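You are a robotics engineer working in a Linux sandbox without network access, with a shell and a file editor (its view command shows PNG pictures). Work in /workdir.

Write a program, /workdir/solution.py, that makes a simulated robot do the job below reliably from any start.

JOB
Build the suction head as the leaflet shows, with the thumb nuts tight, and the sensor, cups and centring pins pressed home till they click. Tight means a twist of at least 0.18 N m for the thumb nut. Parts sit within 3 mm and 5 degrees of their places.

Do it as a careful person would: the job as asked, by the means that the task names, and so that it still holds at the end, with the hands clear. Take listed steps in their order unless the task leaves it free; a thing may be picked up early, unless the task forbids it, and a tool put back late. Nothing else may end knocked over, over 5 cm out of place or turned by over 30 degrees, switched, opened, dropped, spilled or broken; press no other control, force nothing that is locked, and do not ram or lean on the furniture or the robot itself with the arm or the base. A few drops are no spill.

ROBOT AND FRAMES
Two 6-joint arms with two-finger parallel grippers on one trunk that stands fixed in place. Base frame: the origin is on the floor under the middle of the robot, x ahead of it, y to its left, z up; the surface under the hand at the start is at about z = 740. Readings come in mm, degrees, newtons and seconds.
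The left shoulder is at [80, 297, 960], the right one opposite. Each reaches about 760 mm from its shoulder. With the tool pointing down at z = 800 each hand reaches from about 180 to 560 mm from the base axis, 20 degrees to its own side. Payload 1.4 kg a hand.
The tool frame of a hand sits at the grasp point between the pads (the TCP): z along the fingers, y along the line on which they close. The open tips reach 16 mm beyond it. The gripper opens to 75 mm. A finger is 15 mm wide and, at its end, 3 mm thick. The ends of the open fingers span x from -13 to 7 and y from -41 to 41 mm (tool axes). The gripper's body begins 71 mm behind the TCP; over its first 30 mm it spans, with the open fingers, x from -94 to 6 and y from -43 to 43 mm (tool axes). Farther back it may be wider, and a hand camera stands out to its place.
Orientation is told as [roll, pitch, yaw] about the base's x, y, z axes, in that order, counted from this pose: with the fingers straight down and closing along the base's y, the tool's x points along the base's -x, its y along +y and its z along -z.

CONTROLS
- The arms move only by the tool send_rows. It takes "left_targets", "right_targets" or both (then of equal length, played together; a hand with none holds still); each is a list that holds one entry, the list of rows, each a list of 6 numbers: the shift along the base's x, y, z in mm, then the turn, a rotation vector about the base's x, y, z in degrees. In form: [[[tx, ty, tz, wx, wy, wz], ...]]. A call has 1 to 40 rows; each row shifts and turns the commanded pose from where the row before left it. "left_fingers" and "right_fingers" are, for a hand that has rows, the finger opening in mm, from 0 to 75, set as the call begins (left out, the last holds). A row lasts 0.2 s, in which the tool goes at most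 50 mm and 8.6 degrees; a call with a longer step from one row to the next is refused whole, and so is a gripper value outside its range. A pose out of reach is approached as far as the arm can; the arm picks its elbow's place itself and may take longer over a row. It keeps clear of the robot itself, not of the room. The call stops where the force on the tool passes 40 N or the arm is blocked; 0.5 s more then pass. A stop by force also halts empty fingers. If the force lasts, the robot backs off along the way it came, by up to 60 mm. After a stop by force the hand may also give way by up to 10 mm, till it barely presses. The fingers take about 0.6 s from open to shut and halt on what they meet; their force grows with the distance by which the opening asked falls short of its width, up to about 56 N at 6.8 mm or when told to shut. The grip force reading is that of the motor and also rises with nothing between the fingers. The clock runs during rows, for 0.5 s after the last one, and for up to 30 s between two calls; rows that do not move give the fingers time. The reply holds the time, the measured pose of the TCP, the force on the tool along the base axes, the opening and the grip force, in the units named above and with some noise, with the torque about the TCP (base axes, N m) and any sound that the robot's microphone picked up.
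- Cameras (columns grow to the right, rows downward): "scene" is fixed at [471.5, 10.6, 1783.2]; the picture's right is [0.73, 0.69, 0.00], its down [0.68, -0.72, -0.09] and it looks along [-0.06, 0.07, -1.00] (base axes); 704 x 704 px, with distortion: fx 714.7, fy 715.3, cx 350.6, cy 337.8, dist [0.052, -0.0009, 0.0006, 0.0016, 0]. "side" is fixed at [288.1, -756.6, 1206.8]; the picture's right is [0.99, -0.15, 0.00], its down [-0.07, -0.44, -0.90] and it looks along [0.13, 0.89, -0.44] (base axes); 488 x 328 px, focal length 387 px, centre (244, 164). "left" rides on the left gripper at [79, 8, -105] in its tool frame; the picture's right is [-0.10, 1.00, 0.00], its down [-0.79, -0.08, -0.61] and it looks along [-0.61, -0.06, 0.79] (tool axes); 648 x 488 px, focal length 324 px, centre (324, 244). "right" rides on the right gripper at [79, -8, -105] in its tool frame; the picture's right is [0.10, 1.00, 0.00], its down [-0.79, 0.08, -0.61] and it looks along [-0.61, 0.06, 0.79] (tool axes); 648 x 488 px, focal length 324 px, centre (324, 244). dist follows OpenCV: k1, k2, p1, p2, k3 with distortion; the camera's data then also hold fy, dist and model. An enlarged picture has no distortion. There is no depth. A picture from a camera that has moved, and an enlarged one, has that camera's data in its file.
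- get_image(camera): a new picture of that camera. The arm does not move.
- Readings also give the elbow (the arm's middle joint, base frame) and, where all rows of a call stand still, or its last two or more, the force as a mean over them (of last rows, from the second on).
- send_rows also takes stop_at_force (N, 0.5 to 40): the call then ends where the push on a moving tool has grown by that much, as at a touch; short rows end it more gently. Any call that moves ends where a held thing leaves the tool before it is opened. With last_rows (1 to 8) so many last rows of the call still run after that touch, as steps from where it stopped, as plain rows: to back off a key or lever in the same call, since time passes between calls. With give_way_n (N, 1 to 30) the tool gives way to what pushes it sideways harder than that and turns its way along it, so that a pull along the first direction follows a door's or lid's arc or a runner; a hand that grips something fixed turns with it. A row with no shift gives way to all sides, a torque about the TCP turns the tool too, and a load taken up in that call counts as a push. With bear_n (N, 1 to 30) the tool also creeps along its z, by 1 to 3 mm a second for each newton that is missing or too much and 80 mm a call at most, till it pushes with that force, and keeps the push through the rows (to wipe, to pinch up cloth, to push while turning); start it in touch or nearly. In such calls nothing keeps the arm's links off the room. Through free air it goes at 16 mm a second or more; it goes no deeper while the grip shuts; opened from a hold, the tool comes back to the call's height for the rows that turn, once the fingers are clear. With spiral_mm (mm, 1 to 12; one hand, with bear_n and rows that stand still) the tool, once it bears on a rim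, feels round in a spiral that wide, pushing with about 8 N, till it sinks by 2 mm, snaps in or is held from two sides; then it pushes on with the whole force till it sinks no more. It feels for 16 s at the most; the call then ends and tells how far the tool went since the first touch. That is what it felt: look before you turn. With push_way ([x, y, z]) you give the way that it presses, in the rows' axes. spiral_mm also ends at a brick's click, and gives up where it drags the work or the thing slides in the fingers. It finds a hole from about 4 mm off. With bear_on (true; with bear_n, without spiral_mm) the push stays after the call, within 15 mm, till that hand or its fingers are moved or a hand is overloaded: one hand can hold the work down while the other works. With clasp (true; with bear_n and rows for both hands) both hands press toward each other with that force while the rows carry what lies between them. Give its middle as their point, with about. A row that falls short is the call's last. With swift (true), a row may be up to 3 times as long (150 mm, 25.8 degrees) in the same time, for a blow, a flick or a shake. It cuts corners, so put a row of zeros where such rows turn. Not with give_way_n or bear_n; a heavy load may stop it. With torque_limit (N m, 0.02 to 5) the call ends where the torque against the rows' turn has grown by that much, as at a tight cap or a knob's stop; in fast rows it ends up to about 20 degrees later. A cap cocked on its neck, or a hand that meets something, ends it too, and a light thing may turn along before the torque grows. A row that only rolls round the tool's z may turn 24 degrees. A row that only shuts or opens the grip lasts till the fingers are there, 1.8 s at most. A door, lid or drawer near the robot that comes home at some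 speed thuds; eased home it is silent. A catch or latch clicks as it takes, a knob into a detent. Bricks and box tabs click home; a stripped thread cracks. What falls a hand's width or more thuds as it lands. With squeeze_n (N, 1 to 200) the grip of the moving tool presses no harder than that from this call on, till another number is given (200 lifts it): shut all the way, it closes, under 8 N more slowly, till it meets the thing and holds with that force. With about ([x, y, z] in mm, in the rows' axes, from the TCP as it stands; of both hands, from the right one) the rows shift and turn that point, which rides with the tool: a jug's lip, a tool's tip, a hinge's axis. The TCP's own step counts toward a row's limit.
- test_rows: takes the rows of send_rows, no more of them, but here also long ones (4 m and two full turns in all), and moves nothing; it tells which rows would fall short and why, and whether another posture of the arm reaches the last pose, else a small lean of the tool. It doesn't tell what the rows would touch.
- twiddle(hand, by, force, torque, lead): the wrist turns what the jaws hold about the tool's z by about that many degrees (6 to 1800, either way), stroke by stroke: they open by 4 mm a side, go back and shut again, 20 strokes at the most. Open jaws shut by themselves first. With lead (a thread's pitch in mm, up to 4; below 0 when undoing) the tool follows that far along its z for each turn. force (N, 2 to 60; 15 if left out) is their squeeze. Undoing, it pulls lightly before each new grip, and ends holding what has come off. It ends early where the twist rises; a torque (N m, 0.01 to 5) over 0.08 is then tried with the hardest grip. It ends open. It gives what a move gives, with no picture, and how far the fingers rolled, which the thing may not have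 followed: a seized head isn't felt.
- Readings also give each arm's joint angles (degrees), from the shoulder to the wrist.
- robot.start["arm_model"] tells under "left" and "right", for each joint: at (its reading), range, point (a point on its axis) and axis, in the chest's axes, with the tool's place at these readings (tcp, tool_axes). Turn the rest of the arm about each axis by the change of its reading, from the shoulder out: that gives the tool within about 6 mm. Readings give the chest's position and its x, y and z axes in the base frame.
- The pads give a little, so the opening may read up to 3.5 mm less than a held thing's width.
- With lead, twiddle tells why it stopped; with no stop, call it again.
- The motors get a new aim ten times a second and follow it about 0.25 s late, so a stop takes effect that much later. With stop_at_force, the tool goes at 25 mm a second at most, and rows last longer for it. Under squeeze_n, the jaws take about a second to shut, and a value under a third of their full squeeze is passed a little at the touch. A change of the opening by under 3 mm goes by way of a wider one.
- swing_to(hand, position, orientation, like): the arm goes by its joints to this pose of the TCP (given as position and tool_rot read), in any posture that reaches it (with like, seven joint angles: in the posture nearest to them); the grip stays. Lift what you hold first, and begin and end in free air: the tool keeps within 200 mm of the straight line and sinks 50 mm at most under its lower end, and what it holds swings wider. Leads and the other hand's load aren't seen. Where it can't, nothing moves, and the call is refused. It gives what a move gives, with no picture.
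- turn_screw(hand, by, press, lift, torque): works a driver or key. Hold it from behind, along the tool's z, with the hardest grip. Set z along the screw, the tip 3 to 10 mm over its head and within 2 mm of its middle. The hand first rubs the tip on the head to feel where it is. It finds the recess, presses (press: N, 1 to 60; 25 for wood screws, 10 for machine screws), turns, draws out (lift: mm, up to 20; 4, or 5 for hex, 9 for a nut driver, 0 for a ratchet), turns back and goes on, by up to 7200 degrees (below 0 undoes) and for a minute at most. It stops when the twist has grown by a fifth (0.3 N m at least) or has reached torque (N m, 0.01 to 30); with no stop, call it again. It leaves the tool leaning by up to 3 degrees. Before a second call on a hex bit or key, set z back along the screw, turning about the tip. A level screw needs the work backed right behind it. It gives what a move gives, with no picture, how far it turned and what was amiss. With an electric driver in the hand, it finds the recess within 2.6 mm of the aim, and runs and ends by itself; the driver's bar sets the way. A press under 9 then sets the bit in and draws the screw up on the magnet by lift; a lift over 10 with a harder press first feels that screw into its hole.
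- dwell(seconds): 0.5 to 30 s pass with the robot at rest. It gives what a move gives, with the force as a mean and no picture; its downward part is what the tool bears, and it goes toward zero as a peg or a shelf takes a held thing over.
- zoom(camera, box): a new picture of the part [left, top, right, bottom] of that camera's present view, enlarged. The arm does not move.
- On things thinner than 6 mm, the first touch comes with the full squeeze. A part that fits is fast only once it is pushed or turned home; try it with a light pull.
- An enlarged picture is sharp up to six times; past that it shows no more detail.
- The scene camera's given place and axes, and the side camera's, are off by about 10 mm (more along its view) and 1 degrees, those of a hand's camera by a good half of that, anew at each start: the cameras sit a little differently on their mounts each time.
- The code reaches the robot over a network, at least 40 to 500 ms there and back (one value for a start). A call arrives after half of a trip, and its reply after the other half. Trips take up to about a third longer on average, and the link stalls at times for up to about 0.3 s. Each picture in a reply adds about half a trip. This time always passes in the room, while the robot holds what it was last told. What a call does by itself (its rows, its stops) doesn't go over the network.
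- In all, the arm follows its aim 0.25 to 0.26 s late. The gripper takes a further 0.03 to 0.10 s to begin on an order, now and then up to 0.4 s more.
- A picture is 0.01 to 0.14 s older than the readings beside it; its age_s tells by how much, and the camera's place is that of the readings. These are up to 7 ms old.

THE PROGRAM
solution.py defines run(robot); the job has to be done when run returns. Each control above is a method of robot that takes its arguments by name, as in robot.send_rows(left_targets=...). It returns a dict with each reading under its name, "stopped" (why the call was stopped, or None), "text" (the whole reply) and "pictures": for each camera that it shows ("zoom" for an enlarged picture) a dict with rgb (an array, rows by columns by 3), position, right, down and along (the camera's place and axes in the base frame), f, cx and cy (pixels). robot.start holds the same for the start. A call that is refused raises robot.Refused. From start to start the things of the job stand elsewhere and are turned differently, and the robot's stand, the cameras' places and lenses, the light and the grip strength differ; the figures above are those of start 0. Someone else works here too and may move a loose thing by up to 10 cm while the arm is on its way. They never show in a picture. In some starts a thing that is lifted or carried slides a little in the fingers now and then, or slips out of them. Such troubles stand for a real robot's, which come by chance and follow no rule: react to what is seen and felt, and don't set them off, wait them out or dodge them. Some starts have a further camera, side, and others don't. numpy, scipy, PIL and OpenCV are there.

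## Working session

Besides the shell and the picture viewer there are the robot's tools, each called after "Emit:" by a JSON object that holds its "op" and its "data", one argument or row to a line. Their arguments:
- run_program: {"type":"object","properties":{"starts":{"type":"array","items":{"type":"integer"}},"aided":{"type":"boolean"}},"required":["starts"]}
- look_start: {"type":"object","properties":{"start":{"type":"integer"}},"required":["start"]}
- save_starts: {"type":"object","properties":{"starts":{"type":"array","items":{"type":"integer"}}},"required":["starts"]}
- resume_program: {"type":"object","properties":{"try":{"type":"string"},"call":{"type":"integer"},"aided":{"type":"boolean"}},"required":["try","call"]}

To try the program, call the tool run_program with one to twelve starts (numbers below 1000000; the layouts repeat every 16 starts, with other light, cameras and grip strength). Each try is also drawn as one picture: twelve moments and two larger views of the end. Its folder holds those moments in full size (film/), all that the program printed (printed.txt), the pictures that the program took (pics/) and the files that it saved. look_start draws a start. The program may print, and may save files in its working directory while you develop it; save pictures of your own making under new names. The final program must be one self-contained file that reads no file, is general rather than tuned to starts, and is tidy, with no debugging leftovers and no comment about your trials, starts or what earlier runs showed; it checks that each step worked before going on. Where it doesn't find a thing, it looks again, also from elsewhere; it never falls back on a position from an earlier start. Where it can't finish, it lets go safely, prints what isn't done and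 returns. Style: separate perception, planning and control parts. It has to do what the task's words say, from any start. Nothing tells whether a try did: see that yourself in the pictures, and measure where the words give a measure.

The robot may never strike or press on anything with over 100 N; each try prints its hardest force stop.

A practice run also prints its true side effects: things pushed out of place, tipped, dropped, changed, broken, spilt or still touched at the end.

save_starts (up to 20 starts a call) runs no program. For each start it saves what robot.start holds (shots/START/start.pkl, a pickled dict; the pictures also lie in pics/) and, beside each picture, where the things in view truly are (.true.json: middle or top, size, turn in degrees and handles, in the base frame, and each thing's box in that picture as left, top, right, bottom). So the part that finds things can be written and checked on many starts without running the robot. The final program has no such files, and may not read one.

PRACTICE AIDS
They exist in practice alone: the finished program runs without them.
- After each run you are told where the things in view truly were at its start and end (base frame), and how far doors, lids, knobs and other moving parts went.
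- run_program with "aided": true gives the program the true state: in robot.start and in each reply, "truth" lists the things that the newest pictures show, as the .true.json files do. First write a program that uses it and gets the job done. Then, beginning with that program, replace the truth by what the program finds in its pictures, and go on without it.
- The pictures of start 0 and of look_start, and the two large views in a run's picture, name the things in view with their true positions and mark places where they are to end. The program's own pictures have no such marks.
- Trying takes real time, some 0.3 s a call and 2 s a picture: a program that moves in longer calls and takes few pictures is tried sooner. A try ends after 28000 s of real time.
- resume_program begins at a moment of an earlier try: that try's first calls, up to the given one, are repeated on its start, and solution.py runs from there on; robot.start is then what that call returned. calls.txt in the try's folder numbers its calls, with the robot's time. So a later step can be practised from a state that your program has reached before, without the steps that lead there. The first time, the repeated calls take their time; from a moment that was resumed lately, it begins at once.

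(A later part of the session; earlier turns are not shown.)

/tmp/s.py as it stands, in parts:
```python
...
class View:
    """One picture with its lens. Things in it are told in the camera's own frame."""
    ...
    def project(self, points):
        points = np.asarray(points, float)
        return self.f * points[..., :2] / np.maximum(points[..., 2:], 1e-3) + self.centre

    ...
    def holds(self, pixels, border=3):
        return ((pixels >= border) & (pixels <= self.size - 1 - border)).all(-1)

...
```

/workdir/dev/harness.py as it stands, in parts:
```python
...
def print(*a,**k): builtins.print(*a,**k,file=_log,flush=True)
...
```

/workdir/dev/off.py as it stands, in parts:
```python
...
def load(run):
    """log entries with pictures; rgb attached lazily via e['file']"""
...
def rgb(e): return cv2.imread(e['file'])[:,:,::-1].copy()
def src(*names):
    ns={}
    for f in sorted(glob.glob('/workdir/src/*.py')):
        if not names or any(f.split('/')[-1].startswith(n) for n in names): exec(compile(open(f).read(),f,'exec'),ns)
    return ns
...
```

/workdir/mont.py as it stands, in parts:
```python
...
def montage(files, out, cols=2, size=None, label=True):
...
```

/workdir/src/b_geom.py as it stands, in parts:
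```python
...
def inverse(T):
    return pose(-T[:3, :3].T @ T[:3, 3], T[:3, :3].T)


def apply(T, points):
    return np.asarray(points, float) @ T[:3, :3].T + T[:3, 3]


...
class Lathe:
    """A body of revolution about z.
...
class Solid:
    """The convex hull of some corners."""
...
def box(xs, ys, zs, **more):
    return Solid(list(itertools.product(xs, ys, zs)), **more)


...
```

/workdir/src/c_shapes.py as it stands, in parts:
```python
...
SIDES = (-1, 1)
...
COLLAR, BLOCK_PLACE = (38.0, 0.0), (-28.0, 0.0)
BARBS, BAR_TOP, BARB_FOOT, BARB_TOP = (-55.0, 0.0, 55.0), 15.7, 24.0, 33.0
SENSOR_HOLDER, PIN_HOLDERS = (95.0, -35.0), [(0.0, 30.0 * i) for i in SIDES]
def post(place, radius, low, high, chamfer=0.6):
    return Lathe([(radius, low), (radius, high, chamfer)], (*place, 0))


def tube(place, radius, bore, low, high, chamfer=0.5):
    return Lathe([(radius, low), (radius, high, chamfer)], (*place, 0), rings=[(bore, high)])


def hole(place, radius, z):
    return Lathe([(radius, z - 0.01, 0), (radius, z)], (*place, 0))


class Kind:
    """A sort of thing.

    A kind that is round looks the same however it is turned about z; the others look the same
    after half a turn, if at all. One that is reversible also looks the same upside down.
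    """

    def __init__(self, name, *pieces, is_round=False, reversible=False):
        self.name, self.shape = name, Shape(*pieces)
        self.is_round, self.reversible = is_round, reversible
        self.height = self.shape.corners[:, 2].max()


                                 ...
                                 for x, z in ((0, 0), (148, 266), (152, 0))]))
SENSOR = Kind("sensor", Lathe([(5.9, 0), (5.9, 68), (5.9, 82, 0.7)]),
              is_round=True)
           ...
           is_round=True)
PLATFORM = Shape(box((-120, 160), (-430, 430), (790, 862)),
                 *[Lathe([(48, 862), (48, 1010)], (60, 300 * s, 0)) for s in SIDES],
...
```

```bash
cd /workdir && cat src/f_arm.py src/g_world.py src/h_eyes.py src/m_control.py
```

```text
# ======================================================================================
# The model of the arms: their linkage, and how far they truly are from where they read
# ======================================================================================

HANDS = ("left", "right")
TOOL_DOWN = np.diag([-1.0, 1.0, -1.0])


def turns_about(axis, degrees):
    """Rotation matrices about base axis 0, 1 or 2, for an array of angles."""
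    c, s = np.cos(np.radians(degrees)), np.sin(np.radians(degrees))
    R = np.zeros(np.shape(c) + (3, 3))
    i, j = (axis + 1) % 3, (axis + 2) % 3
    R[..., axis, axis], R[..., i, i], R[..., j, j], R[..., i, j], R[..., j, i] = 1, c, c, -s, s
    return R


def poses(p, R):
    """Poses from arrays of places and rotations."""
    T = np.zeros(np.broadcast_shapes(np.shape(p)[:-1], np.shape(R)[:-2]) + (4, 4))
    T[..., :3, :3], T[..., :3, 3], T[..., 3, 3] = R, p, 1
    return T


class Linkage:
    """The six joints of one arm. All methods also take arrays of joint sets or poses."""

    LOW = np.array([-148.0, -88, 24, -88, 2, -118])
    HIGH = np.array([173.0, 118, 175, 88, 178, 118])
    OFFSET, UPPER, FORE, BEND, NECK = 20.0, 264.0, 252.25, 13.76, 73.9
    TO_TCP = np.array([44.0, 0, 166.3])

    def __init__(self, hand):
        self.mirror = 1 if hand == "right" else -1
        self.shoulder = np.array([60.0, -300 * self.mirror, 960])

    def chain(self, q):
        """The places of the shoulder, the elbow and the two wrist joints."""
        swing = np.radians(self.mirror * q[..., :1])
        out = np.cos(swing) * X + np.sin(swing) * Y
        pitches = np.radians(np.cumsum(q[..., 1:4], -1) - (0, self.BEND, 0))[..., None]
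        links = (np.sin(pitches) * out[..., None, :] + np.cos(pitches) * Z) \
            * np.array([[self.UPPER], [self.FORE], [self.NECK]])
        first = (self.shoulder + self.OFFSET * out)[..., None, :]
        return np.cumsum(np.concatenate([first, links], -2), -2)

    def pose(self, q):
        R = (turns_about(2, self.mirror * q[..., 0]) @ turns_about(1, q[..., 1:4].sum(-1) - 180)
             @ turns_about(0, self.mirror * (90 - q[..., 4]))
             @ turns_about(2, -self.mirror * q[..., 5]) @ TOOL_DOWN)
        return poses(self.chain(q)[..., 3, :] + R @ self.TO_TCP, R)

    def joints(self, T):
        """The joints for a pose; not a number where it is too far."""
        wrist = T[..., :3, 3] - T[..., :3, :3] @ self.TO_TCP - self.shoulder
        swing = np.degrees(np.arctan2(wrist[..., 1], wrist[..., 0]))
        M = turns_about(2, -swing) @ T[..., :3, :3] @ TOOL_DOWN
        pitch = np.arctan2(M[..., 0, 2], M[..., 2, 2]) + math.pi
        out = np.hypot(wrist[..., 0], wrist[..., 1]) - self.OFFSET - self.NECK * np.sin(pitch)
        up = wrist[..., 2] - self.NECK * np.cos(pitch)
        cosine = (out ** 2 + up ** 2 - self.UPPER ** 2 - self.FORE ** 2) / (2 * self.UPPER * self.FORE)
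        elbow = np.arccos(np.where(np.abs(cosine) < 1, cosine, np.nan))
        lift = np.arctan2(out, up) - np.arctan2(self.FORE * np.sin(elbow),
                                                self.UPPER + self.FORE * np.cos(elbow))
        yaw = np.arcsin(np.clip(M[..., 1, 2], -1, 1))
        roll = np.arctan2(M[..., 1, 0], M[..., 1, 1])
        q = np.degrees(np.stack([self.mirror * np.radians(swing), lift, elbow, pitch - lift - elbow,
                                 self.mirror * yaw, -self.mirror * roll], -1))
        return q + (0, 0, self.BEND, -self.BEND, 90, 0)

    def slack(self, q):
        """How many degrees the joints are inside their ranges."""
        return np.nan_to_num(np.minimum(q - self.LOW, self.HIGH - q).min(-1), nan=-90)


class Calibration:
    """A Kalman filter over the errors of both arms and the place of the frame.

    For each arm it holds the joints' offsets and sag, the error of the hand camera's mount and a
    remainder that is forgotten as the arm moves on. It learns from every sight of the frame.
    """

    BASE, FRAME_PLACE = slice(0, 6), slice(6, 9)
    JOINTS, TOOL, MOUNT, REST = slice(0, 9), slice(9, 15), slice(15, 21), slice(21, 27)
    REST_SPREAD = np.array([0.8, 0.8, 0.8, 0.2, 0.2, 0.2])
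    PIVOT = np.array([450.0, 0, 740])

    def __init__(self, frame):
        self.links = {hand: Linkage(hand) for hand in HANDS}
        self.frame_at_first = frame
        per_arm = np.r_[[2.5] * 6, [1.0] * 3, [1.0] * 3, [0.3] * 3, [5.0] * 3, [0.4] * 3,
                        self.REST_SPREAD]
        spread = np.r_[15, 15, 8, 0.3, 0.3, 1.2, [0.01] * 3, per_arm, per_arm]
        self.x, self.P = np.zeros(len(spread)), np.diag(spread ** 2)
        self.own = {hand: 9 + 27 * k + np.arange(27) for k, hand in enumerate(HANDS)}

    def _parts(self, hand, x):
        own = x[self.own[hand]]
        before = nudged(np.eye(4), x[self.BASE], self.PIVOT)
        after = nudged(np.eye(4), own[self.TOOL] + own[self.REST])
        return before, own[self.JOINTS], after

    def _bend(self, hand, q, errors):
        """How far the links stand from the joints' readings."""
        chain = self.links[hand].chain(q)
        out = np.linalg.norm((chain - chain[..., 3:, :])[..., :2], axis=-1)
        pitch = np.radians(q[..., 1:4].sum(-1))
        loads = np.stack([out[..., 0] / 400 - 1, out[..., 1] / 250 - 1, np.sin(pitch)], -1)
        return errors[:6] + (loads * errors[6:]) @ np.eye(6)[1:4]

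    def tool(self, hand, q, x=None):
        """The true pose of the tool at these joint readings."""
        before, errors, after = self._parts(hand, self.x if x is None else x)
        return before @ self.links[hand].pose(q + self._bend(hand, q, errors)) @ after

    def joints(self, hand, T):
        """The joint readings at which the tool truly has this pose."""
        before, errors, after = self._parts(hand, self.x)
        links = self.links[hand].joints(inverse(before) @ T @ inverse(after))
        return links - self._bend(hand, links - self._bend(hand, links, errors), errors)

    def mount(self, hand, x=None):
        """The pose of the hand camera in the tool frame."""
        s = self.links[hand].mirror
        right, along = unit([0.0972 * s, 0.9953, 0]), unit([-0.6096, 0.0595 * s, 0.7905])
        down = unit(np.cross(along, right))
        nominal = pose([79.3, -7.75 * s, -104.6], np.c_[np.cross(down, along), down, along])
        return nudged(nominal, (self.x if x is None else x)[self.own[hand]][self.MOUNT])

    def camera(self, hand, q, x=None):
        return self.tool(hand, q, x) @ self.mount(hand, x)

    def frame(self, x=None):
        dx, dy, yaw = (self.x if x is None else x)[self.FRAME_PLACE]
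        return nudged(self.frame_at_first, np.array([dx, dy, 0, 0, 0, yaw]))

    def _slopes(self, seen, about):
        """How the pose seen(x) changes with the state, as steps about a point."""
        T = seen(self.x)
        return np.array([step_between(T, seen(self.x + 1e-3 * d), about) / 1e-3
                         for d in np.eye(len(self.x))]).T

    def expect(self, seen, about):
        """The covariance of the pose seen(x), which is one as a camera sees it."""
        H = self._slopes(seen, about)
        return H @ self.P @ H.T

    def learn(self, seen, sighting, floor):
        """Takes in a sighting of the pose seen(x); floor is the covariance it can't get under."""
        noise = np.linalg.inv(sighting.information + 1e-6 * np.eye(6)) + floor
        before = self.x.copy()
        for _ in range(2):
            H = self._slopes(seen, sighting.about)
            back = step_between(sighting.T, seen(self.x), sighting.about)
            gain = self.P @ H.T @ np.linalg.inv(H @ self.P @ H.T + noise)
            self.x = before + gain @ (H @ (self.x - before) - back)
        self.P -= gain @ H @ self.P
        self.P = (self.P + self.P.T) / 2

    def arm_moved(self, hand, degrees):
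        keep = 0.9 * math.exp(-degrees / 60)
        rest = self.own[hand][self.REST]
        self.x[rest] *= keep
        self.P[rest] *= keep
        self.P[:, rest] *= keep
        self.P[rest, rest] += (1 - keep ** 2) * self.REST_SPREAD ** 2

    def frame_disturbed(self, shift, yaw):
        at = np.arange(len(self.x))[self.FRAME_PLACE]
        self.P[at, at] += np.array([shift, shift, yaw]) ** 2

# ======================================================================================
# What is known of the workplace
# ======================================================================================

class Thing:
    """A thing with its pose on the table, on the frame or in a hand.

    doubt is the covariance of a step about its middle, in the axes of what carries it.
    """

    def __init__(self, kind, local, doubt, carrier="table"):
        self.kind, self.local, self.doubt, self.carrier = kind, local, doubt, carrier


class Body:
    """The link to the robot, with its newest readings."""

    def __init__(self, robot):
        self.robot, self.readings = robot, dict(robot.start)

    def call(self, control, **arguments):
        reply = getattr(self.robot, control)(**arguments)
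        self.readings.update((key, value) for key, value in reply.items() if key != "pictures")
        return reply

    def joints(self, hand):
        """The joint angles, from the tool's pose, which is read more finely than they are."""
        R = Rotation.from_euler("xyz", self.readings[hand + "_tool_rot"], degrees=True).as_matrix()
        fine = Linkage(hand).joints(pose(self.readings[hand + "_position"], R @ TOOL_DOWN))
        coarse = np.delete(np.array(self.readings[hand + "_joint angles"], float), 2)
        return fine if np.abs(fine - coarse).max() < 1.5 else coarse

    def opening(self, hand):
        return float(self.readings[hand + "_opening"])


class World:
    """The things, and where they and the hands are."""

    def __init__(self, body, frame):
        self.body, self.calibration = body, Calibration(frame)
        self.table = frame[2, 3]
        self.frame = Thing(FRAME, np.eye(4), np.zeros((6, 6)), "frame")
        self.things = [self.frame]

    def carrier_pose(self, carrier):
        if carrier in HANDS:
            return self.calibration.tool(carrier, self.body.joints(carrier))
        return self.calibration.frame() if carrier == "frame" else np.eye(4)

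    def pose(self, thing):
        return self.carrier_pose(thing.carrier) @ thing.local

    def hand_over(self, thing, carrier, T=None):
        """Notes that something else now carries a thing, where it is or at the pose T."""
        T = self.pose(thing) if T is None else T
        change = inverse(self.carrier_pose(carrier)) @ self.carrier_pose(thing.carrier)
        thing.local, thing.doubt = inverse(self.carrier_pose(carrier)) @ T, turned(thing.doubt, change)
        thing.carrier = carrier

    def load(self, hand):
        return next((thing for thing in self.things if thing.carrier == hand), None)

    def gripper(self, hand):
        """The shapes of a hand, in its tool frame."""
        return fingers_at(self.body.opening(hand)) + [(PALM, np.eye(4))]

    def screens(self, camera, but=()):
        """All that may hide something from a camera, in the camera's frame."""
        back = inverse(camera)
        found = [(t.kind.shape, back @ self.pose(t)) for t in self.things if t not in but]
        for hand in HANDS:
            tool = back @ self.carrier_pose(hand)
            found += [(shape, tool @ at) for shape, at in self.gripper(hand)]
        return found

# ======================================================================================
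# Perception: looking with the hand cameras
# ======================================================================================

class Eye:
    """The camera on one hand."""

    def __init__(self, world, hand):
        self.world, self.hand, self.calibration = world, hand, world.calibration
        self.views = []

    def camera(self, x=None):
        return self.calibration.camera(self.hand, self.world.body.joints(self.hand), x)

    def look(self, closely_at=None, radius=30.0):
        """Takes a picture, and an enlarged one of a ball round a point if one is given."""
        body = self.world.body
        self.views = [View(body.call("get_image", camera=self.hand)["pictures"][self.hand])]
        if closely_at is not None:
            view, point = self.views[0], apply(inverse(self.camera()), closely_at)
            times = np.clip(view.size[1] / 2 / (view.f * radius / max(point[2], 50)), 1.5, 4)
            half = view.size / times / 2
            middle = np.clip(view.project(point), half, view.size - half)
            part = [int(v) for v in np.r_[middle - half, middle + half]]
            self.views.append(View(body.call("zoom", camera=self.hand, box=part)["pictures"]["zoom"]))

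    def _best_fit(self, group, T, doubt, screens, about):
        """Fits a group in the newest pictures, searching as widely as the doubt asks for."""
        wide, finest = self.views[0], max(view.f for view in self.views)
        points = apply(T @ group[0][1], group[0][0].corners[::5])
        slips = [np.sqrt(np.trace((lever(p - about) @ doubt @ lever(p - about).T)[:3, :3]))
                 / max(p[2], 80) for p in points[:: max(1, len(points) // 8)]]
        reach = float(np.clip(2.5 * wide.f * np.median(slips), 4, 60))
        starts = [T]
        if reach > 7:
            rolls = (-6, -3, 0, 3, 6) if reach > 30 else (0,)
            starts += search(wide, group, T, screens, int(reach), rolls)
        found = max((fit([wide], group, start, doubt, screens, 7, about, expected=T) for start in starts),
                    key=lambda sighting: sighting.support)
        if len(self.views) > 1:
            found = fit(self.views, group, found.T, doubt, screens, int(2.5 * finest / wide.f), about,
                        expected=T)
        return found

    def learn_mount(self):
        """Finds the camera's place on the hand from the fingers' outlines."""
        def seen(x):
            return inverse(self.calibration.mount(self.hand, x))

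        T = seen(self.calibration.x)
        about, fingers = T[:3, 3], fingers_at(self.world.body.opening(self.hand))
        doubt = self.calibration.expect(seen, about)
        found = max((fit(self.views, fingers, shifted(T, (dx, dy, 0)), doubt, (), 9, about, expected=T)
                     for dx in (-8, -3, 3, 8) for dy in (-8, -3, 3, 8)), key=lambda s: s.support)
        if found.support > 0.5:
            self.calibration.learn(seen, found, spread_of(0.1, 0.2))
        return found.support > 0.5

    def learn_from_frame(self):
        """Corrects the calibration by the frame, if that is well in view."""
        def seen(x):
            return inverse(self.camera(x)) @ self.calibration.frame(x)

        T = seen(self.calibration.x)
        about = T[:3, 3]
        screens = self.world.screens(self.camera(), but=[self.world.frame])
        found = self._best_fit([(FRAME.shape, np.eye(4))], T, self.calibration.expect(seen, about),
                               screens, about)
        good = found.support > 0.5 and found.count > 80
        if good:
            self.calibration.learn(seen, found, spread_of(0.1, 0.04))
        return good

    def sight(self, thing, doubt=None, local=None):
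        """Fits a thing in the newest pictures, from where it is thought to be."""
        to_camera = inverse(self.camera()) @ self.world.carrier_pose(thing.carrier)
        T = to_camera @ (thing.local if local is None else local)
        about = apply(T, thing.kind.shape.middle)
        doubt = turned(thing.doubt if doubt is None else doubt, to_camera)
        found = self._best_fit([(thing.kind.shape, np.eye(4))], T, doubt,
                               self.world.screens(self.camera(), but=[thing]), about)
        found.local = inverse(to_camera) @ found.T
        found.doubt = turned(np.linalg.inv(found.information + np.linalg.inv(doubt)), inverse(to_camera))
        return found

# ======================================================================================
# Control: moving one arm
# ======================================================================================

STILL = [0.0] * 6


class Arm:
    """Drives one arm by its joints.

    Friction keeps each joint short of its aim, so the aim is led ahead by that much.
    """

    LAG = np.array([0.25, 0.78, 0.62, 0.38, 0.35, 0.4])

    def __init__(self, world, hand):
        self.world, self.body, self.hand = world, world.body, hand
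        self.calibration, self.links = world.calibration, world.calibration.links[hand]
        self.eye = Eye(world, hand)
        self.aim, self.stop_lag = self.q, self.LAG.copy()

    @property
    def q(self):
        return self.body.joints(self.hand)

    @property
    def tool(self):
        return self.world.carrier_pose(self.hand)

    @property
    def opening(self):
        return self.body.opening(self.hand)

    def act(self, control, **arguments):
        """Makes a call that may move this arm."""
        before = self.q
        reply = self.body.call(control, **arguments)
        self.calibration.arm_moved(self.hand, np.abs(self.q - before).max())
        return reply

    def send(self, rows, opening=None, **options):
        options[self.hand + "_targets"] = [[[float(v) for v in row] for row in rows]]
        if opening is not None:
            options[self.hand + "_fingers"] = float(np.clip(opening, 0, WIDE_OPEN))
        return self.act("send_rows", **options)

    def rows_to(self, aims, pace):
        """Rows that lead the aim through these joint sets, at most `pace` mm a row."""
        marks = np.vstack([self.aim, aims])
        T = self.links.pose(marks)
        steps = np.array([step_between(a, b) for a, b in zip(T, T[1:])])
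        lengths = np.maximum(np.linalg.norm(steps[:, :3], axis=1) / pace,
                             np.linalg.norm(steps[:, 3:], axis=1) / min(7.0, pace / 4))
        along = np.r_[0, np.cumsum(lengths + 1e-9)]
        count = int(along[-1]) + 1
        weights = np.ones(count + 2 * (count > 2))
        weights[[0, -1]] = 0.5
        at = np.r_[0, np.cumsum(weights)] / weights.sum() * along[-1]
        T = self.links.pose(np.array([np.interp(at, along, column) for column in marks.T]).T)
        return [step_between(a, b) for a, b in zip(T, T[1:])]

    def follow(self, path, pace=40.0, opening=None, rest=0, **options):
        """Moves through joint sets that lie close together. Gives the last reply."""
        lead, last, aims = self.aim - self.q, self.q, []
        for q in path:
            lead = np.clip(lead + 8 * (q - last), -self.LAG, self.LAG)
            aims.append(q + lead)
            last = q
        rows = self.rows_to(np.array(aims), pace) + [STILL] * rest
        for first in range(0, len(rows), 40):
            reply = self.send(rows[first:first + 40], opening, **options)
            if reply["stopped"]:
                self.aim = self.q
                return reply
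        self.aim = aims[-1]
        return reply

    def set_aim(self, *aims):
        """Gives the joints these aims, one row each."""
        T = self.links.pose(np.array([self.aim, *aims]))
        reply = self.send([step_between(a, b) for a, b in zip(T, T[1:])] + [STILL])
        self.aim = self.q if reply["stopped"] else aims[-1]
        return reply

    def relax(self):
        """Sets the aim to where the arm is, so that it no longer pushes."""
        self.aim = self.q
        self.act("swing_to", hand=self.hand, position=self.body.readings[self.hand + "_position"],
                 orientation=self.body.readings[self.hand + "_tool_rot"])

    def levers(self, point):
        """How far a point of the tool moves for a degree of each joint."""
        places = self.calibration.tool(self.hand, self.q + np.vstack([0 * self.q, np.eye(6) / 10]))
        places = places[:, :3, :3] @ point + places[:, :3, 3]
        return 10 * (places[1:] - places[0]).T

    def trim(self, points, goals, way, tolerance=0.4, tries=6):
        """Puts points of the tool on parallel lines, by the wrist joints, which move most finely.

        A joint only stops well after a run-up. Gives how far off the points stay.
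        """
        across = np.linalg.svd(way[None])[2][1:]
        used = slice(3, 5 if len(points) == 1 else 6)
        for attempt in range(tries + 1):
            q, miss = self.q, (goals - apply(self.tool, points)) @ across.T
            worst = np.linalg.norm(miss, axis=1).max()
            if worst < tolerance or attempt == tries:
                return worst
            levers = np.vstack([across @ self.levers(point)[:, used] for point in points])
            need = np.zeros(6)
            need[used] = np.clip(np.linalg.lstsq(levers, miss.ravel(), rcond=None)[0], -2.5, 2.5)
            need[used] *= np.abs(need[used] * levers).max(0) > 0.5 * tolerance
            side = np.sign(need)
            back = q + side * np.minimum(np.abs(need) - 0.5 - self.LAG, 0)
            aim = q + need + side * self.stop_lag
            self.set_aim(back, back, (back + aim) / 2, (back + 7 * aim) / 8, aim)
            lag = np.clip(side * (aim - self.q), 0, 1)
            self.stop_lag += 0.6 * np.abs(side) * (lag - self.stop_lag)
            print('   trim',miss.ravel().round(2),(need[3:]*100).round(),(lag[3:]*100).round(),((self.q-q)*100).round()) # DEV

    def line(self, goal):
        """The joint sets of a straight move of the tool."""
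        return self.calibration.joints(self.hand, straight(self.tool, goal))


def straight(A, B, spacing=6.0):
    """Poses on the straight way from A to B, without A."""
    step = step_between(A, B)
    count = int(max(np.linalg.norm(step[:3]) / spacing, np.linalg.norm(step[3:]) / (spacing / 3))) + 1
    return np.array([nudged(A, step * (k + 1) / count) for k in range(count)])
```

```bash
cd /workdir && cat dev/harness.py dev/e5.py dev/e8.py dev/e9.py dev/off.py dev/m_tray.py mont.py
```

```text
# ---------------- development harness ----------------
import pickle, time, os, sys, traceback
np.set_printoptions(suppress=True,linewidth=200,precision=1)
class Logged:
    def __init__(s,robot,n=0,verbose=1):
        s.robot=robot; s.start=robot.start; s.Refused=robot.Refused; s.log=[]; s.n=n; s.verbose=verbose
    def __getattr__(s,name):
        if name.startswith('__') or name=='robot': raise AttributeError(name)
        def call(**kw):
            try: r=getattr(s.robot,name)(**kw)
            except s.Refused as e: print('REFUSED',name,e); raise
            s.n+=1
            s.log.append(dict(name=name,kw=kw,n=s.n,r={k:v for k,v in r.items() if k!='pictures'},pics={c:{k:v for k,v in p.items() if k!='rgb'} for c,p in r['pictures'].items()}))
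            extra=[l for l in r['text'].split('\n') if not l.startswith(('left_','right_','time_s','chest','truth')) and 'joints allow' not in l] if not r['pictures'] else []
            if extra and s.verbose: print('  #%d %s t=%s'%(s.n,name,r.get('time_s')),' | '.join(extra)[:400])
            return r
        return call
    def save(s): pickle.dump(s.log,open('log.pkl','wb'))
def truth_things(r):
    T={}
    for t in r.get('truth',[]): T.setdefault(t['name'],[]).append(t)
    return T
def truth_pose(t): return pose(t['centre'][:2]+[t['foot_top_z'][0]],turn(t['yaw']*Z))
def aimed(p,yaw,lean=0,side=0): return pose(p,turn(yaw*Z)@turn(-lean*Y)@turn(side*X)@TOOL_DOWN)
def jline(arm,q): return np.linspace(arm.q,q,30)[1:]
def overlay(eye,things,name,k=-1):
    v=eye.views[k]; im=v.rgb[:,:,::-1].copy(); B=inverse(eye.camera())
    for t in things:
        for u in visible_edges(v,t.kind.shape,B@eye.world.pose(t),eye.world.screens(eye.camera(),[t]),4)[1].round().astype(int): im[u[1],u[0]]=(0,255,255)
    cv2.imwrite(name+'.png',im)

import builtins
_log=open('log.txt','w') if 'runs' in os.getcwd() else sys.stdout
def print(*a,**k): builtins.print(*a,**k,file=_log,flush=True)
def say(*a): builtins.print(*a); print(*a)
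def guarded(f,R):
    try: f()
    except Exception as e: print(traceback.format_exc()); say('EXC',repr(e)[:150])
    finally: R.save()
def note(eye,things,tag=''):
    B=inverse(eye.camera()); e=eye.world.body.robot.log[-1]
    e['note']=dict(tag=tag,hand=eye.hand,frame=B@eye.calibration.frame(),things=[(t.kind.name,B@eye.world.pose(t)) for t in things],
        hands=[(B@eye.world.carrier_pose(h),eye.world.body.opening(h)) for h in HANDS])
def settle(arm,T,n=3,tag=''):
    out=[]
    for i in range(n):
        arm.follow(arm.line(T),pace=25,rest=1); e=step_between(T,arm.tool); out.append(e[:3].round(1))
        if np.linalg.norm(e[:2])<0.8 and abs(e[2])<1.5: break
    print('settle',tag,*out,'lead',(arm.aim-arm.q).round(2))
def calibrate(W,arm):
    F=W.calibration.frame()[:3,3]; s=arm.links.mirror
    for k,(off,yaw,lean) in enumerate((([-60,-40*s,200],30*s,5),([-50,-60*s,170],-20*s,20),([-60,-20*s,170],80*s,15))):
        q=W.calibration.joints(arm.hand,aimed(F+off,yaw,lean)); assert arm.links.slack(q)>0,q
        arm.follow(jline(arm,q),rest=1); arm.eye.look(); T=arm.tool
        if k==0: print('mount',arm.eye.learn_mount())
        print('frame',arm.eye.learn_from_frame(),step_between(T,arm.tool))
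def park(arm): arm.follow(jline(arm,np.array([-75,0,105,70,90,0.])))
def azim(arm,p): return heading(p[:3]-arm.links.shoulder)
def pick(W,arm,th,zg,zc,yaw,lean,op,up=70,G0=None,**kw):
    """grip point zg on the part's axis lies at tool z=zc"""
    grasp=lambda: aimed(apply(W.pose(th),[0,0,zg]),yaw,lean)@pose([0,0,-zc])
    T=grasp()@pose([0,0,-55]); q=W.calibration.joints(arm.hand,shifted(T,[0,0,40])); assert arm.links.slack(q)>0,q
    arm.follow(jline(arm,q),opening=op); settle(arm,T,1)
    arm.eye.look(apply(W.pose(th),th.kind.shape.middle),th.kind.shape.radius+10)
    f=arm.eye.sight(th); print('sight',th.kind.name,round(f.support,2),f.count,step_between(th.local,f.local)); th.local=f.local; overlay(arm.eye,[th],'pick%d'%W.body.robot.n)
    settle(arm,grasp(),3,'grasp')
    r=arm.send([STILL],0,**kw); print('grip',arm.opening,r[arm.hand+'_grip_force'])
    W.hand_over(th,arm.hand); th.doubt=spread_of([2,1,2],[2,4,2])
    arm.follow(arm.line(shifted(arm.tool,[0,0,up])),pace=20); print('lifted',arm.opening)
def inhand(W,arm,th):
    f=arm.eye.sight(th); print('inhand',round(f.support,2),f.count,step_between(th.local,f.local),np.sqrt(np.diag(f.doubt)).round(2)); th.local=f.local
def hover(W,arm,th,seat,gap,yaw):
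    """seat: function giving the world pose of the part at the mouth"""
    def goal():
        S=seat(); L=th.local
        c=[shifted(S,[0,0,gap])@pose(R=turn(a*Z))@inverse(L) for a in (np.arange(0,360,1) if th.kind.is_round else (0,180))]
        return min(c,key=lambda T:abs(wrap(heading(-T[:3,0])-yaw)))
    q=W.calibration.joints(arm.hand,shifted(goal(),[0,0,50])); assert arm.links.slack(q)>0,q
    arm.follow(jline(arm,q)); settle(arm,goal(),1)
    for k in range(2):
        arm.eye.look(apply(W.pose(th),[0,0,10]),45); T=arm.tool; print('frame',arm.eye.learn_from_frame(),step_between(T,arm.tool)); inhand(W,arm,th)
        print('err',step_between(goal(),arm.tool)); overlay(arm.eye,[th,W.frame],'hover%d'%W.body.robot.n)
        if k==0: settle(arm,goal(),3,'hover')
def press(W,arm,th,seat,n=3,**kw):
    way=(arm.links.pose(arm.q)@inverse(arm.tool))[:3,:3]@-Z
    r=arm.send([STILL]*n,push_way=[float(v) for v in way],**kw); arm.aim=arm.q
    print('pressed',step_between(seat(),W.pose(th))[:3],r[arm.hand+'_wrist_force'],arm.opening); return r
def release(W,arm,th,op,up=60):
    arm.send([STILL],op); W.hand_over(th,'frame'); th.doubt=spread_of([1,1,4],2)
    T=arm.tool@pose([0,0,-up]); settle(arm,T,1,'away'); W.calibration.frame_disturbed(1,.5)
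    arm.eye.look(apply(W.pose(th),th.kind.shape.middle),50); print('frame',arm.eye.learn_from_frame(),W.calibration.x[6:9])
    f=arm.eye.sight(th); th.local=f.local; print('placed',round(f.support,2),f.local[:3,3],f.local[:2,2]*57); overlay(arm.eye,[th,W.frame],'done%d'%W.body.robot.n)
def setup(robot):
    R=Logged(robot); TT=truth_things(robot.start); W=World(Body(R),truth_pose(TT['suction head frame'][0]))
    return R,TT,W,{h:Arm(W,h) for h in HANDS}
def add(W,kind,t):
    th=Thing(kind,truth_pose(t),spread_of([4,4,2],[1,1,2])); W.things.append(th); return th
def checkpoint(R,W,A,TT):
    rb=W.body.robot; W.body.robot=None
    for a in A.values(): a.eye.views=[]
    import copy
    st=dict(cal=W.calibration.__dict__.copy(),things=[(t.kind.name,t.local,t.doubt,t.carrier) for t in W.things[1:]],aim={h:a.aim for h,a in A.items()},TT=TT,n=R.n,readings=W.body.readings); st['cal'].pop('links')
    pickle.dump(st,open('state%d.pkl'%R.n,'wb')); W.body.robot=rb; print('CHECKPOINT',R.n)
def restore(robot,f):
    st=pickle.load(open(f,'rb')); R=Logged(robot,st['n']); B=Body(R); B.readings=st['readings']; W=World(B,st['cal']['frame_at_first']); W.calibration.__dict__.update(st['cal'])
    K={k.name:k for k in globals().values() if isinstance(k,Kind)}
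    W.things+=[Thing(K[n],l,d,c) for n,l,d,c in st['things']]; A={h:Arm(W,h) for h in HANDS}
    for h in A: A[h].aim=st['aim'][h]
    return R,st['TT'],W,A
import json,glob
def truth(s):
    th={}
    for f in glob.glob(f'/workdir/shots/{s}/pics/*.true.json'):
        for t in json.load(open(f))['things']: th[(t['name'],tuple(t['centre']))]=t
    return list(th.values())
def near(name,x,y,s=0): return min((t for t in truth(s) if t['name']==name),key=lambda t:math.hypot(t['centre'][0]-x,t['centre'][1]-y))
def off(W,th,seat): return step_between(seat(),W.pose(th))[:3]
def enter(W,arm,th,seat,pts=((0,0,0),),depth=4,gap=4):
    pts=np.array(pts,float); tips=apply(th.local,pts)
    arm.follow(arm.line(shifted(arm.tool,gap*Z-off(W,th,seat))),pace=6,rest=1); print('low',off(W,th,seat))
    arm.eye.look(apply(W.pose(th),[0,0,10]),45 if th.kind is not RAIL else 100); T=arm.tool; print('frame',arm.eye.learn_from_frame(),step_between(T,arm.tool)); inhand(W,arm,th); overlay(arm.eye,[th,W.frame],'low%d'%W.body.robot.n)
    tips=apply(th.local,pts); way=unit(arm.levers(tips.mean(0))[:,1]); goals=apply(seat(),pts)
    if np.linalg.norm(goals[0]-apply(arm.tool,tips[0]))>np.linalg.norm(goals[-1]-apply(arm.tool,tips[0])): goals=goals[::-1]
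    print('trim',round(arm.trim(tips,goals-0.5*Z,way),2),off(W,th,seat))
    rate=-arm.levers(tips.mean(0))[2,1]; q=arm.q; a=(off(W,th,seat)[2]+depth)/rate+0.8
    for k in range(3):
        r=arm.set_aim(*[q+np.eye(6)[1]*v for v in ((0.8,(a+0.8)/2,a) if k==0 else (a,))]); print('dip',round(a,2),off(W,th,seat),((arm.q-q)*100).round(),r[arm.hand+'_wrist_force'])
        if off(W,th,seat)[2]<-depth+1: break
        a+=0.4
    arm.eye.look(apply(W.pose(th),[0,0,10]),45); overlay(arm.eye,[th,W.frame],'dip%d'%W.body.robot.n)
    return off(W,th,seat)[2]<-depth+1.5
def slide(W,arm,th,seat,down):
    T=shifted(arm.tool,-down*Z-off(W,th,seat)); r=arm.follow(arm.line(T),pace=8,rest=1); print('slid',off(W,th,seat),r[arm.hand+'_wrist_force'],(arm.aim-arm.q).round(2))
def let_go(W,arm,th,op):
    p=arm.tool; arm.relax(); print('relax',step_between(p,arm.tool)); release(W,arm,th,op)
def run(robot):
    s=int(os.getcwd().split('start')[-1]); R,TT,W,A=setup(robot); r,l=A['right'],A['left']; rng=np.random.default_rng(s)
    on=lambda xy,z: (lambda: W.calibration.frame()@pose([*xy,z]))
    def watch(p):
        q=W.calibration.joints('right',aimed(p+[0,-135,45],90,30)); assert r.links.slack(q)>0,q
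        r.follow(jline(r,W.calibration.joints('right',aimed(p+[0,-175,95],90,30)))); r.follow(jline(r,q)); r.eye.look(); print('watch',r.eye.learn_from_frame())
    def both(th,tag,obs=True,z=8):
        for a in (l,r)[:1+obs]: a.eye.look(apply(W.pose(th),[0,0,z]),100 if th.kind is RAIL else 40 if a is l else 30); note(a.eye,[th],tag)
    def trials(th,seat,n,yaw,deep,obs=True,sp=5,bear=10):
        for k in range(n):
            hover(W,l,th,seat,12,yaw) if k==0 else None
            if k==0 and obs: watch(seat()[:3,3])
            T=shifted(l.tool,12*Z-off(W,th,seat)) if k==0 else T
            W.calibration.frame_disturbed(1,.5); both(th,'hover%d'%k,obs and k<2); print('frame',l.eye.learn_from_frame(),W.calibration.x[6:9]); inhand(W,l,th)
            d=np.r_[rng.normal(0,.8,2),1.5]; l.follow(l.line(shifted(l.tool,d-off(W,th,seat))),pace=6,rest=1); o=off(W,th,seat); t=W.body.readings['time_s']
            x=press(W,l,th,seat,bear_n=bear,spiral_mm=sp); o2=off(W,th,seat); dt=W.body.readings['time_s']-t
            print('TRIAL',k,o,o2,round(dt,1),x['stopped']); both(th,'pressed%d'%k,obs)
            if deep and o2[2]<-6 and o2[2]>-25:
                t=W.body.readings['time_s']; x=press(W,l,th,seat,bear_n=bear,spiral_mm=3); print('TRIAL+',off(W,th,seat),round(W.body.readings['time_s']-t,1),x['stopped'])
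            l.relax(); l.follow(l.line(shifted(l.tool,(14-off(W,th,seat)[2])*Z)),pace=10,rest=1); print('up',off(W,th,seat),l.opening)
            G=[shifted(seat(),14*Z)@pose(R=turn(a*Z))@inverse(th.local) for a in (range(360) if th.kind.is_round else (0,180))]
            settle(l,min(G,key=lambda G:np.linalg.norm(turn_vector(G@inverse(T)))),2)
    def job():
        park(l); calibrate(W,r); park(r); calibrate(W,l)
        if s==16:
            th=add(W,SLEEVE,near('spacer sleeve',475,250)); pick(W,l,th,33,4,azim(l,th.local[:3,3]),0,40,110); seat=on((100,55),STUD_TOP); trials(th,seat,8,azim(l,seat()[:3,3]),1)
        if s==32:
            th=add(W,RAIL,near('cup rail',252,70)); pick(W,l,th,9,8,-82,0,50,120); trials(th,on((0,55),STUD_TOP),8,-100,1,False)
        if s==48:
            th=add(W,NUT,near('thumb nut',416,445)); pick(W,l,th,11,11,azim(l,th.local[:3,3]),0,45,150); seat=on((100,55),STUD_TOP); trials(th,seat,8,azim(l,seat()[:3,3]),0)
        if s==64:
            th=Thing(PIN,pose([400,296,752]),spread_of([4,4,2],[1,1,2])); W.things.append(th); pick(W,l,th,80,0,azim(l,th.local[:3,3]),20,35,120); seat=on((102.5,0),SOCKET_TOP); trials(th,seat,8,azim(l,seat()[:3,3]),0,bear=8)
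    guarded(job,R)
"""offline helpers"""
import sys, glob, pickle, json, cv2, numpy as np
sys.path.insert(0,'/workdir'); sys.path.insert(0,'/workdir/dev')
from mont import montage
def load(run):
    """log entries with pictures; rgb attached lazily via e['file']"""
    L=pickle.load(open(f'/workdir/runs/{run}/log.pkl','rb'))
    files=sorted(f for f in glob.glob(f'/workdir/runs/{run}/pics/*.png') if not f.split('/')[-1].startswith('000_'))
    P=[e for e in L if e['pics']]
    assert len(P)==len(files),(len(P),len(files))
    for e,f in zip(P,files):
        e['file']=f; e['cam']=e['kw']['camera']; e['pic']=list(e['pics'].values())[0]
    return L,P
def rgb(e): return cv2.imread(e['file'])[:,:,::-1].copy()
def src(*names):
    ns={}
    for f in sorted(glob.glob('/workdir/src/*.py')):
        if not names or any(f.split('/')[-1].startswith(n) for n in names): exec(compile(open(f).read(),f,'exec'),ns)
    return ns
def draw(G,view,things,T,screens=(),img=None,col=(0,255,255),s=1):
    if img is None: img=cv2.resize(view.rgb[:,:,::-1],None,fx=s,fy=s,interpolation=cv2.INTER_CUBIC).copy()
    for k,(shape,at) in enumerate(things):
        others=[(sh,T@a) for j,(sh,a) in enumerate(things) if j!=k]
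        _,px,_=G['visible_edges'](view,shape,T@at,others+list(screens),4)
        for u,v in px: img[int(round((v+.5)*s-.5)),int(round((u+.5)*s-.5))]=col
    return img
from common import *
exec(open('/workdir/dev/m_frame.py').read().split("par=dict")[0].split('\n',1)[1])
F=frame(dict(t=14,b=8,wy=40,w0=-85,w1=-66,w2=60,w3=85,sr=3.9,sx=100,sy=55,br=9.9,bh=34,bx=102.5,bi=5,cr=10.8,ch=34,cx=38,ci=6.1,dr=2.9,dh=26,d0=-47,d1=-9))
def scene(s):
    L,P=load(f'007_start{s}'); vs=[V(e) for e in P[1:]]; W=at(find(s%16,'suction head frame')[0])
    T=inverse(vs[0].told)@W
    v=min(vs,key=lambda v:np.linalg.norm(v.project(T[:3,3])-352))
    f=max((fit(vs,F,t,spread_of(15,1.5),reach=10,rounds=4) for t in search(v,F,T,reach=60,rolls=(-2,0,2))),key=lambda s:s.support)
    return vs,W@inverse(f.T),f
def rect(vs,C,z,k=1.5):
    xs=np.arange(950,150,-1/k); ys=np.arange(560,-520,-1/k); g=np.stack([*np.meshgrid(xs,ys,indexing='ij'),np.full((len(xs),len(ys)),z)],-1)
    p=apply(inverse(C),g); out=np.zeros(g.shape,np.uint8)
    for v in vs:
        u=v.project(p).astype(np.float32); m=v.holds(u); out[m]=cv2.remap(v.rgb,u,None,1)[m][:,::-1]
    return out
if __name__=='__main__':
  for s in(17,19,20,21,22,23,24,27,28,29,30,31):
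    vs,C,f=scene(s); print(s,len(vs),round(vs[0].f),round(f.support,2),step_between(vs[0].told,C).round(1),np.sqrt(np.diag(np.linalg.inv(f.information))).round(2),{np.round(v.told[:3,2],3).tobytes() for v in vs}.__len__())
    if s==28: cv2.imwrite('/workdir/v/a.png',rect(vs,C,752))
import sys, cv2, numpy as np
def montage(files, out, cols=2, size=None, label=True):
    ims=[cv2.imread(f) if isinstance(f,str) else f for f in files]
    if size: ims=[cv2.resize(im,(size,int(size*im.shape[0]/im.shape[1])),interpolation=cv2.INTER_AREA) for im in ims]
    H=max(i.shape[0] for i in ims); W=max(i.shape[1] for i in ims)
    rows=(len(ims)+cols-1)//cols
    M=np.zeros((rows*H,cols*W,3),np.uint8)
    for k,im in enumerate(ims):
        im=im.copy()
        if label and isinstance(files[k],str): cv2.putText(im,files[k].split('/')[-1][:-4],(3,14),0,0.5,(0,255,255),1)
        M[k//cols*H:k//cols*H+im.shape[0],k%cols*W:k%cols*W+im.shape[1]]=im
    cv2.imwrite(out,M)
if __name__=='__main__':
    montage(sys.argv[4:],sys.argv[1],int(sys.argv[2]),int(sys.argv[3]) or None)
```

View /workdir/start0/pics/000_scene.png

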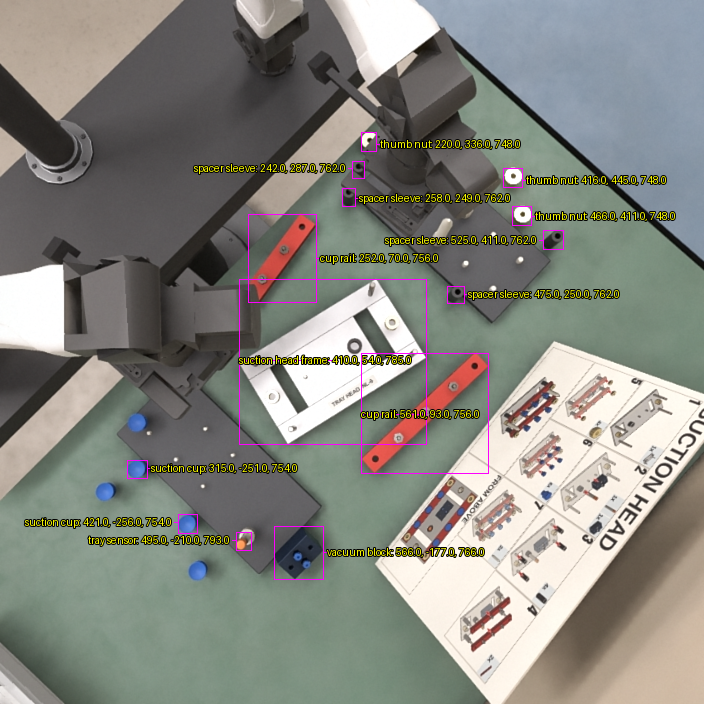

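```bash
cd /workdir && python3 - <<'P'
s=open('src/c_shapes.py').read()
a=s.index('SENSOR = Kind('); b=s.index('PLATFORM = ')
new='''SENSOR = Kind("sensor", Lathe([(5.95, 0, 0.7), (5.95, 68), (5.95, 82, 0.7)]), is_round=True)
BLOCK = Kind("vacuum block", box((-27.9, 27.9), (-17.9, 17.9), (0.2, 29.8)),
             *[hole((19 * s, 0), 3.45, 29.8) for s in SIDES],
             *[tube((0, 9 * s), 5.05, 1.8, 37.8, 41) for s in SIDES],
             *[Lathe([(5.5, 30), (5.5, 37)], (0, 9 * s, 0), drawn=False) for s in SIDES])
SLEEVE = Kind("spacer sleeve", Lathe([(8.93, 0, 0.4), (8.93, 44.4, 0.4)], rings=[(4.58, 0), (4.58, 44.4)]),
              is_round=True, reversible=True)
RAIL = Kind("cup rail", box((-115, 115), (-13.8, 13.8), (0, BAR_TOP)),
            *[hole((100 * s, 0), 4.85, BAR_TOP) for s in SIDES],
            *[hexagon((x, 0), 7.5, BAR_TOP, BARB_FOOT) for x in BARBS],
            *[post((x, 0), 2.65, BARB_FOOT, BARB_TOP, 0.7) for x in BARBS])
NUT = Kind("thumb nut", Lathe([(8.83, 0), (8.83, 4.65), (12.63, 4.65, 0.2), (12.63, 16.73, 0.2)],
                              rings=[(4.3, 0), (4.3, 16.73)]), is_round=True)
CUP = Kind("suction cup", Lathe([(6.8, 0), (6.8, 9.5, 0), (11.2, 14), (7, 17.2, 0), (11.2, 21.5),
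                                 (7, 24, 0), (12, 27.2, 0), (12, 28)]),
           is_round=True)
PIN = Kind("centring pin", Lathe([(4.97, 0, 1.1), (4.97, 20.2), (7.5, 20.2), (7.5, 95.6, 0), (2, 112)]),
           is_round=True)
'''
s=s[:a]+new+s[b:]
s=s.replace("(-55.0, 0.0, 55.0), 15.7, 24.0, 33.0","(-55.0, 0.0, 55.0), 15.7, 23.7, 32.8")
s=s.replace('''class Kind:''','''def hexagon(place, radius, low, high):
    return Solid([(place[0] + radius * math.sin(a), place[1] + radius * math.cos(a), z)
                  for a in np.arange(6) * math.pi / 3 for z in (low, high)])


class Kind:''')
open('src/c_shapes.py','w').write(s)
P
cat dev/common.py; ls runs; ls runs/007_start28/pics | head -30; cat dev/e4.py
```

```text
import sys; sys.path.insert(0,'/workdir/dev')
from off import *
from bundle import bundle
import base
G=src('a','b','d'); globals().update(G)
def fingers(gap):
    out=[]
    for s in(-1,1):
        st=[(16,6.3,-6.1,0,2.85),(-10.7,6.3,-28.8,.7,7.6),(-46.5,6.3,-63.5,3.9,22.5)]
        sec=[[(f,s*i,z),(f,s*o,z),(b,s*i,z),(b,s*o,z)] for z,f,b,i,o in st]
        A,B,C=np.array(sec,float)
        pcs=[Solid(np.r_[A,B],lines=[(A[1],B[1]),(A[2],B[2]),(A[0],A[1]),(A[0],A[2])]),Solid(np.r_[B,C],lines=[(B[1],C[1]),(B[2],B[2]*.5+C[2]*.5)]),box((-95,7),(s*4,s*24),(-70,-46.5),drawn=False)]
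        out.append((Shape(*pcs),pose([0,s*(gap/2-.1),0])))
    out.append((Shape(box((-95,7),(-43,43),(-100,-62))),np.eye(4)))
    return out
def mount(h):
    s=1 if h=='right' else -1
    r=unit([0.0972*s,0.9953,0]); a=unit([-0.6096,0.0595*s,0.7905]); d=np.cross(a,r)
    return pose([79.3,-7.75*s,-104.6],Rotation.from_matrix(np.c_[r,d,a]).as_matrix())
def V(e): return View(dict(e['pic'],rgb=rgb(e)))
def calib(P,h):
    T0=inverse(mount(h)); vs=[V(e) for e in P if e['cam']==h and e['pic']['f']<330][:6]; th=fingers(75)[:2]
    c=[shifted(T0,[x,y,0]) for x in(-6,0,6) for y in(-6,0,6)]
    f=max((fit(vs[:2],th,t,spread_of(5,.4),reach=10) for t in c),key=lambda f:f.support)
    return fit(vs,th,f.T,spread_of(5,.4),reach=4).T
def truth(s):
    th={}
    for f in glob.glob(f'/workdir/shots/{s}/pics/*.true.json'):
        for t in json.load(open(f))['things']: th[(t['name'],tuple(t['centre']))]=t
    return list(th.values())
def find(s,name): return [t for t in truth(s) if t['name']==name]
def at(t): return pose(t['centre'][:2]+[t['foot_top_z'][0]],turn(t['yaw']*Z))
002_start0
003_start0
004_start0
004_start14
004_start15
005_start0
006_start0
006_start3
007_start17
007_start19
007_start20
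007_start21
007_start22
007_start23
007_start24
007_start27
007_start28
007_start29
007_start30
007_start31
008_start0
009_start0
010_start0
011_start16
011_start32
011_start48
011_start64
012_start16
012_start32
012_start48
012_start64
013_start1
013_start13
013_start3
013_start6
000_left.json
000_left.png
000_right.json
000_right.png
000_scene.json
000_scene.png
000_side.json
000_side.png
003_scene.json
003_scene.png
004_zoom.json
004_zoom.png
005_zoom.json
005_zoom.png
006_zoom.json
006_zoom.png
007_zoom.json
007_zoom.png
008_zoom.json
008_zoom.png
009_zoom.json
009_zoom.png
010_zoom.json
010_zoom.png
011_zoom.json
011_zoom.png
012_zoom.json
012_zoom.png
013_zoom.json
013_zoom.png
def run(robot):
    d=Dev(robot)
    d.go('left',[200,450,940],toolR(30),quiet=True); d.go('right',[200,-450,940],toolR(-30),quiet=True)
    sc=d.pic('scene')
    g=np.array([[x,y,740.] for x in range(170,740,20) for y in range(-500,560,20)])-sc['position']
    u=sc['cx']+sc['f']*(g@sc['right'])/(g@sc['along']); v=sc['cy']+sc['f']*(g@sc['down'])/(g@sc['along'])
    for i in range(4):
        for j in range(4):
            l,t=int(i*156.3),int(j*156.3)
            if ((u>l+30)&(u<l+205)&(v>t+30)&(v<t+205)).sum()>8: d.call('zoom',camera='scene',box=[l,t,l+235,t+235])
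    d.save()
```

```bash
cd /workdir && cat > dev/sv.py <<'P'
from off import *
globals().update(src())
import json
def truth(s):
    th={}
    for f in glob.glob(f'/workdir/shots/{s%16}/pics/*.true.json'):
        for t in json.load(open(f))['things']: th[(t['name'],tuple(t['centre']))]=t
    return list(th.values())
def V(e): return View(dict(e['pic'],rgb=rgb(e)))
def rect(vs,C,z,k=1.5,x0=760,x1=160):
    xs=np.arange(x0,x1,-1/k); ys=np.arange(560,-500,-1/k); g=np.stack([*np.meshgrid(xs,ys,indexing='ij'),np.full((len(xs),len(ys)),z)],-1)
    p=apply(inverse(C),g); out=np.zeros(g.shape,np.uint8)
    for v in vs:
        u=v.project(p).astype(np.float32); m=v.holds(u); out[m]=cv2.remap(v.rgb,u,None,1)[m][:,::-1]
    return out
P
cd dev && python3 - <<'P'
from sv import *
cams=pickle.load(open('cams.pkl','rb')); print(type(cams),list(cams)[:3])
ims=[]
for s in (23,27,30,31):
    L,P=load(f'007_start{s}'); vs=[V(e) for e in P[1:]]; print(len(vs))
    ims.append(rect(vs,cams[s],752,1.0))
montage(ims,'/workdir/v/a.png',2)
P
```

```text
<class 'dict'> [17, 19, 20]
12
14
13
12
```

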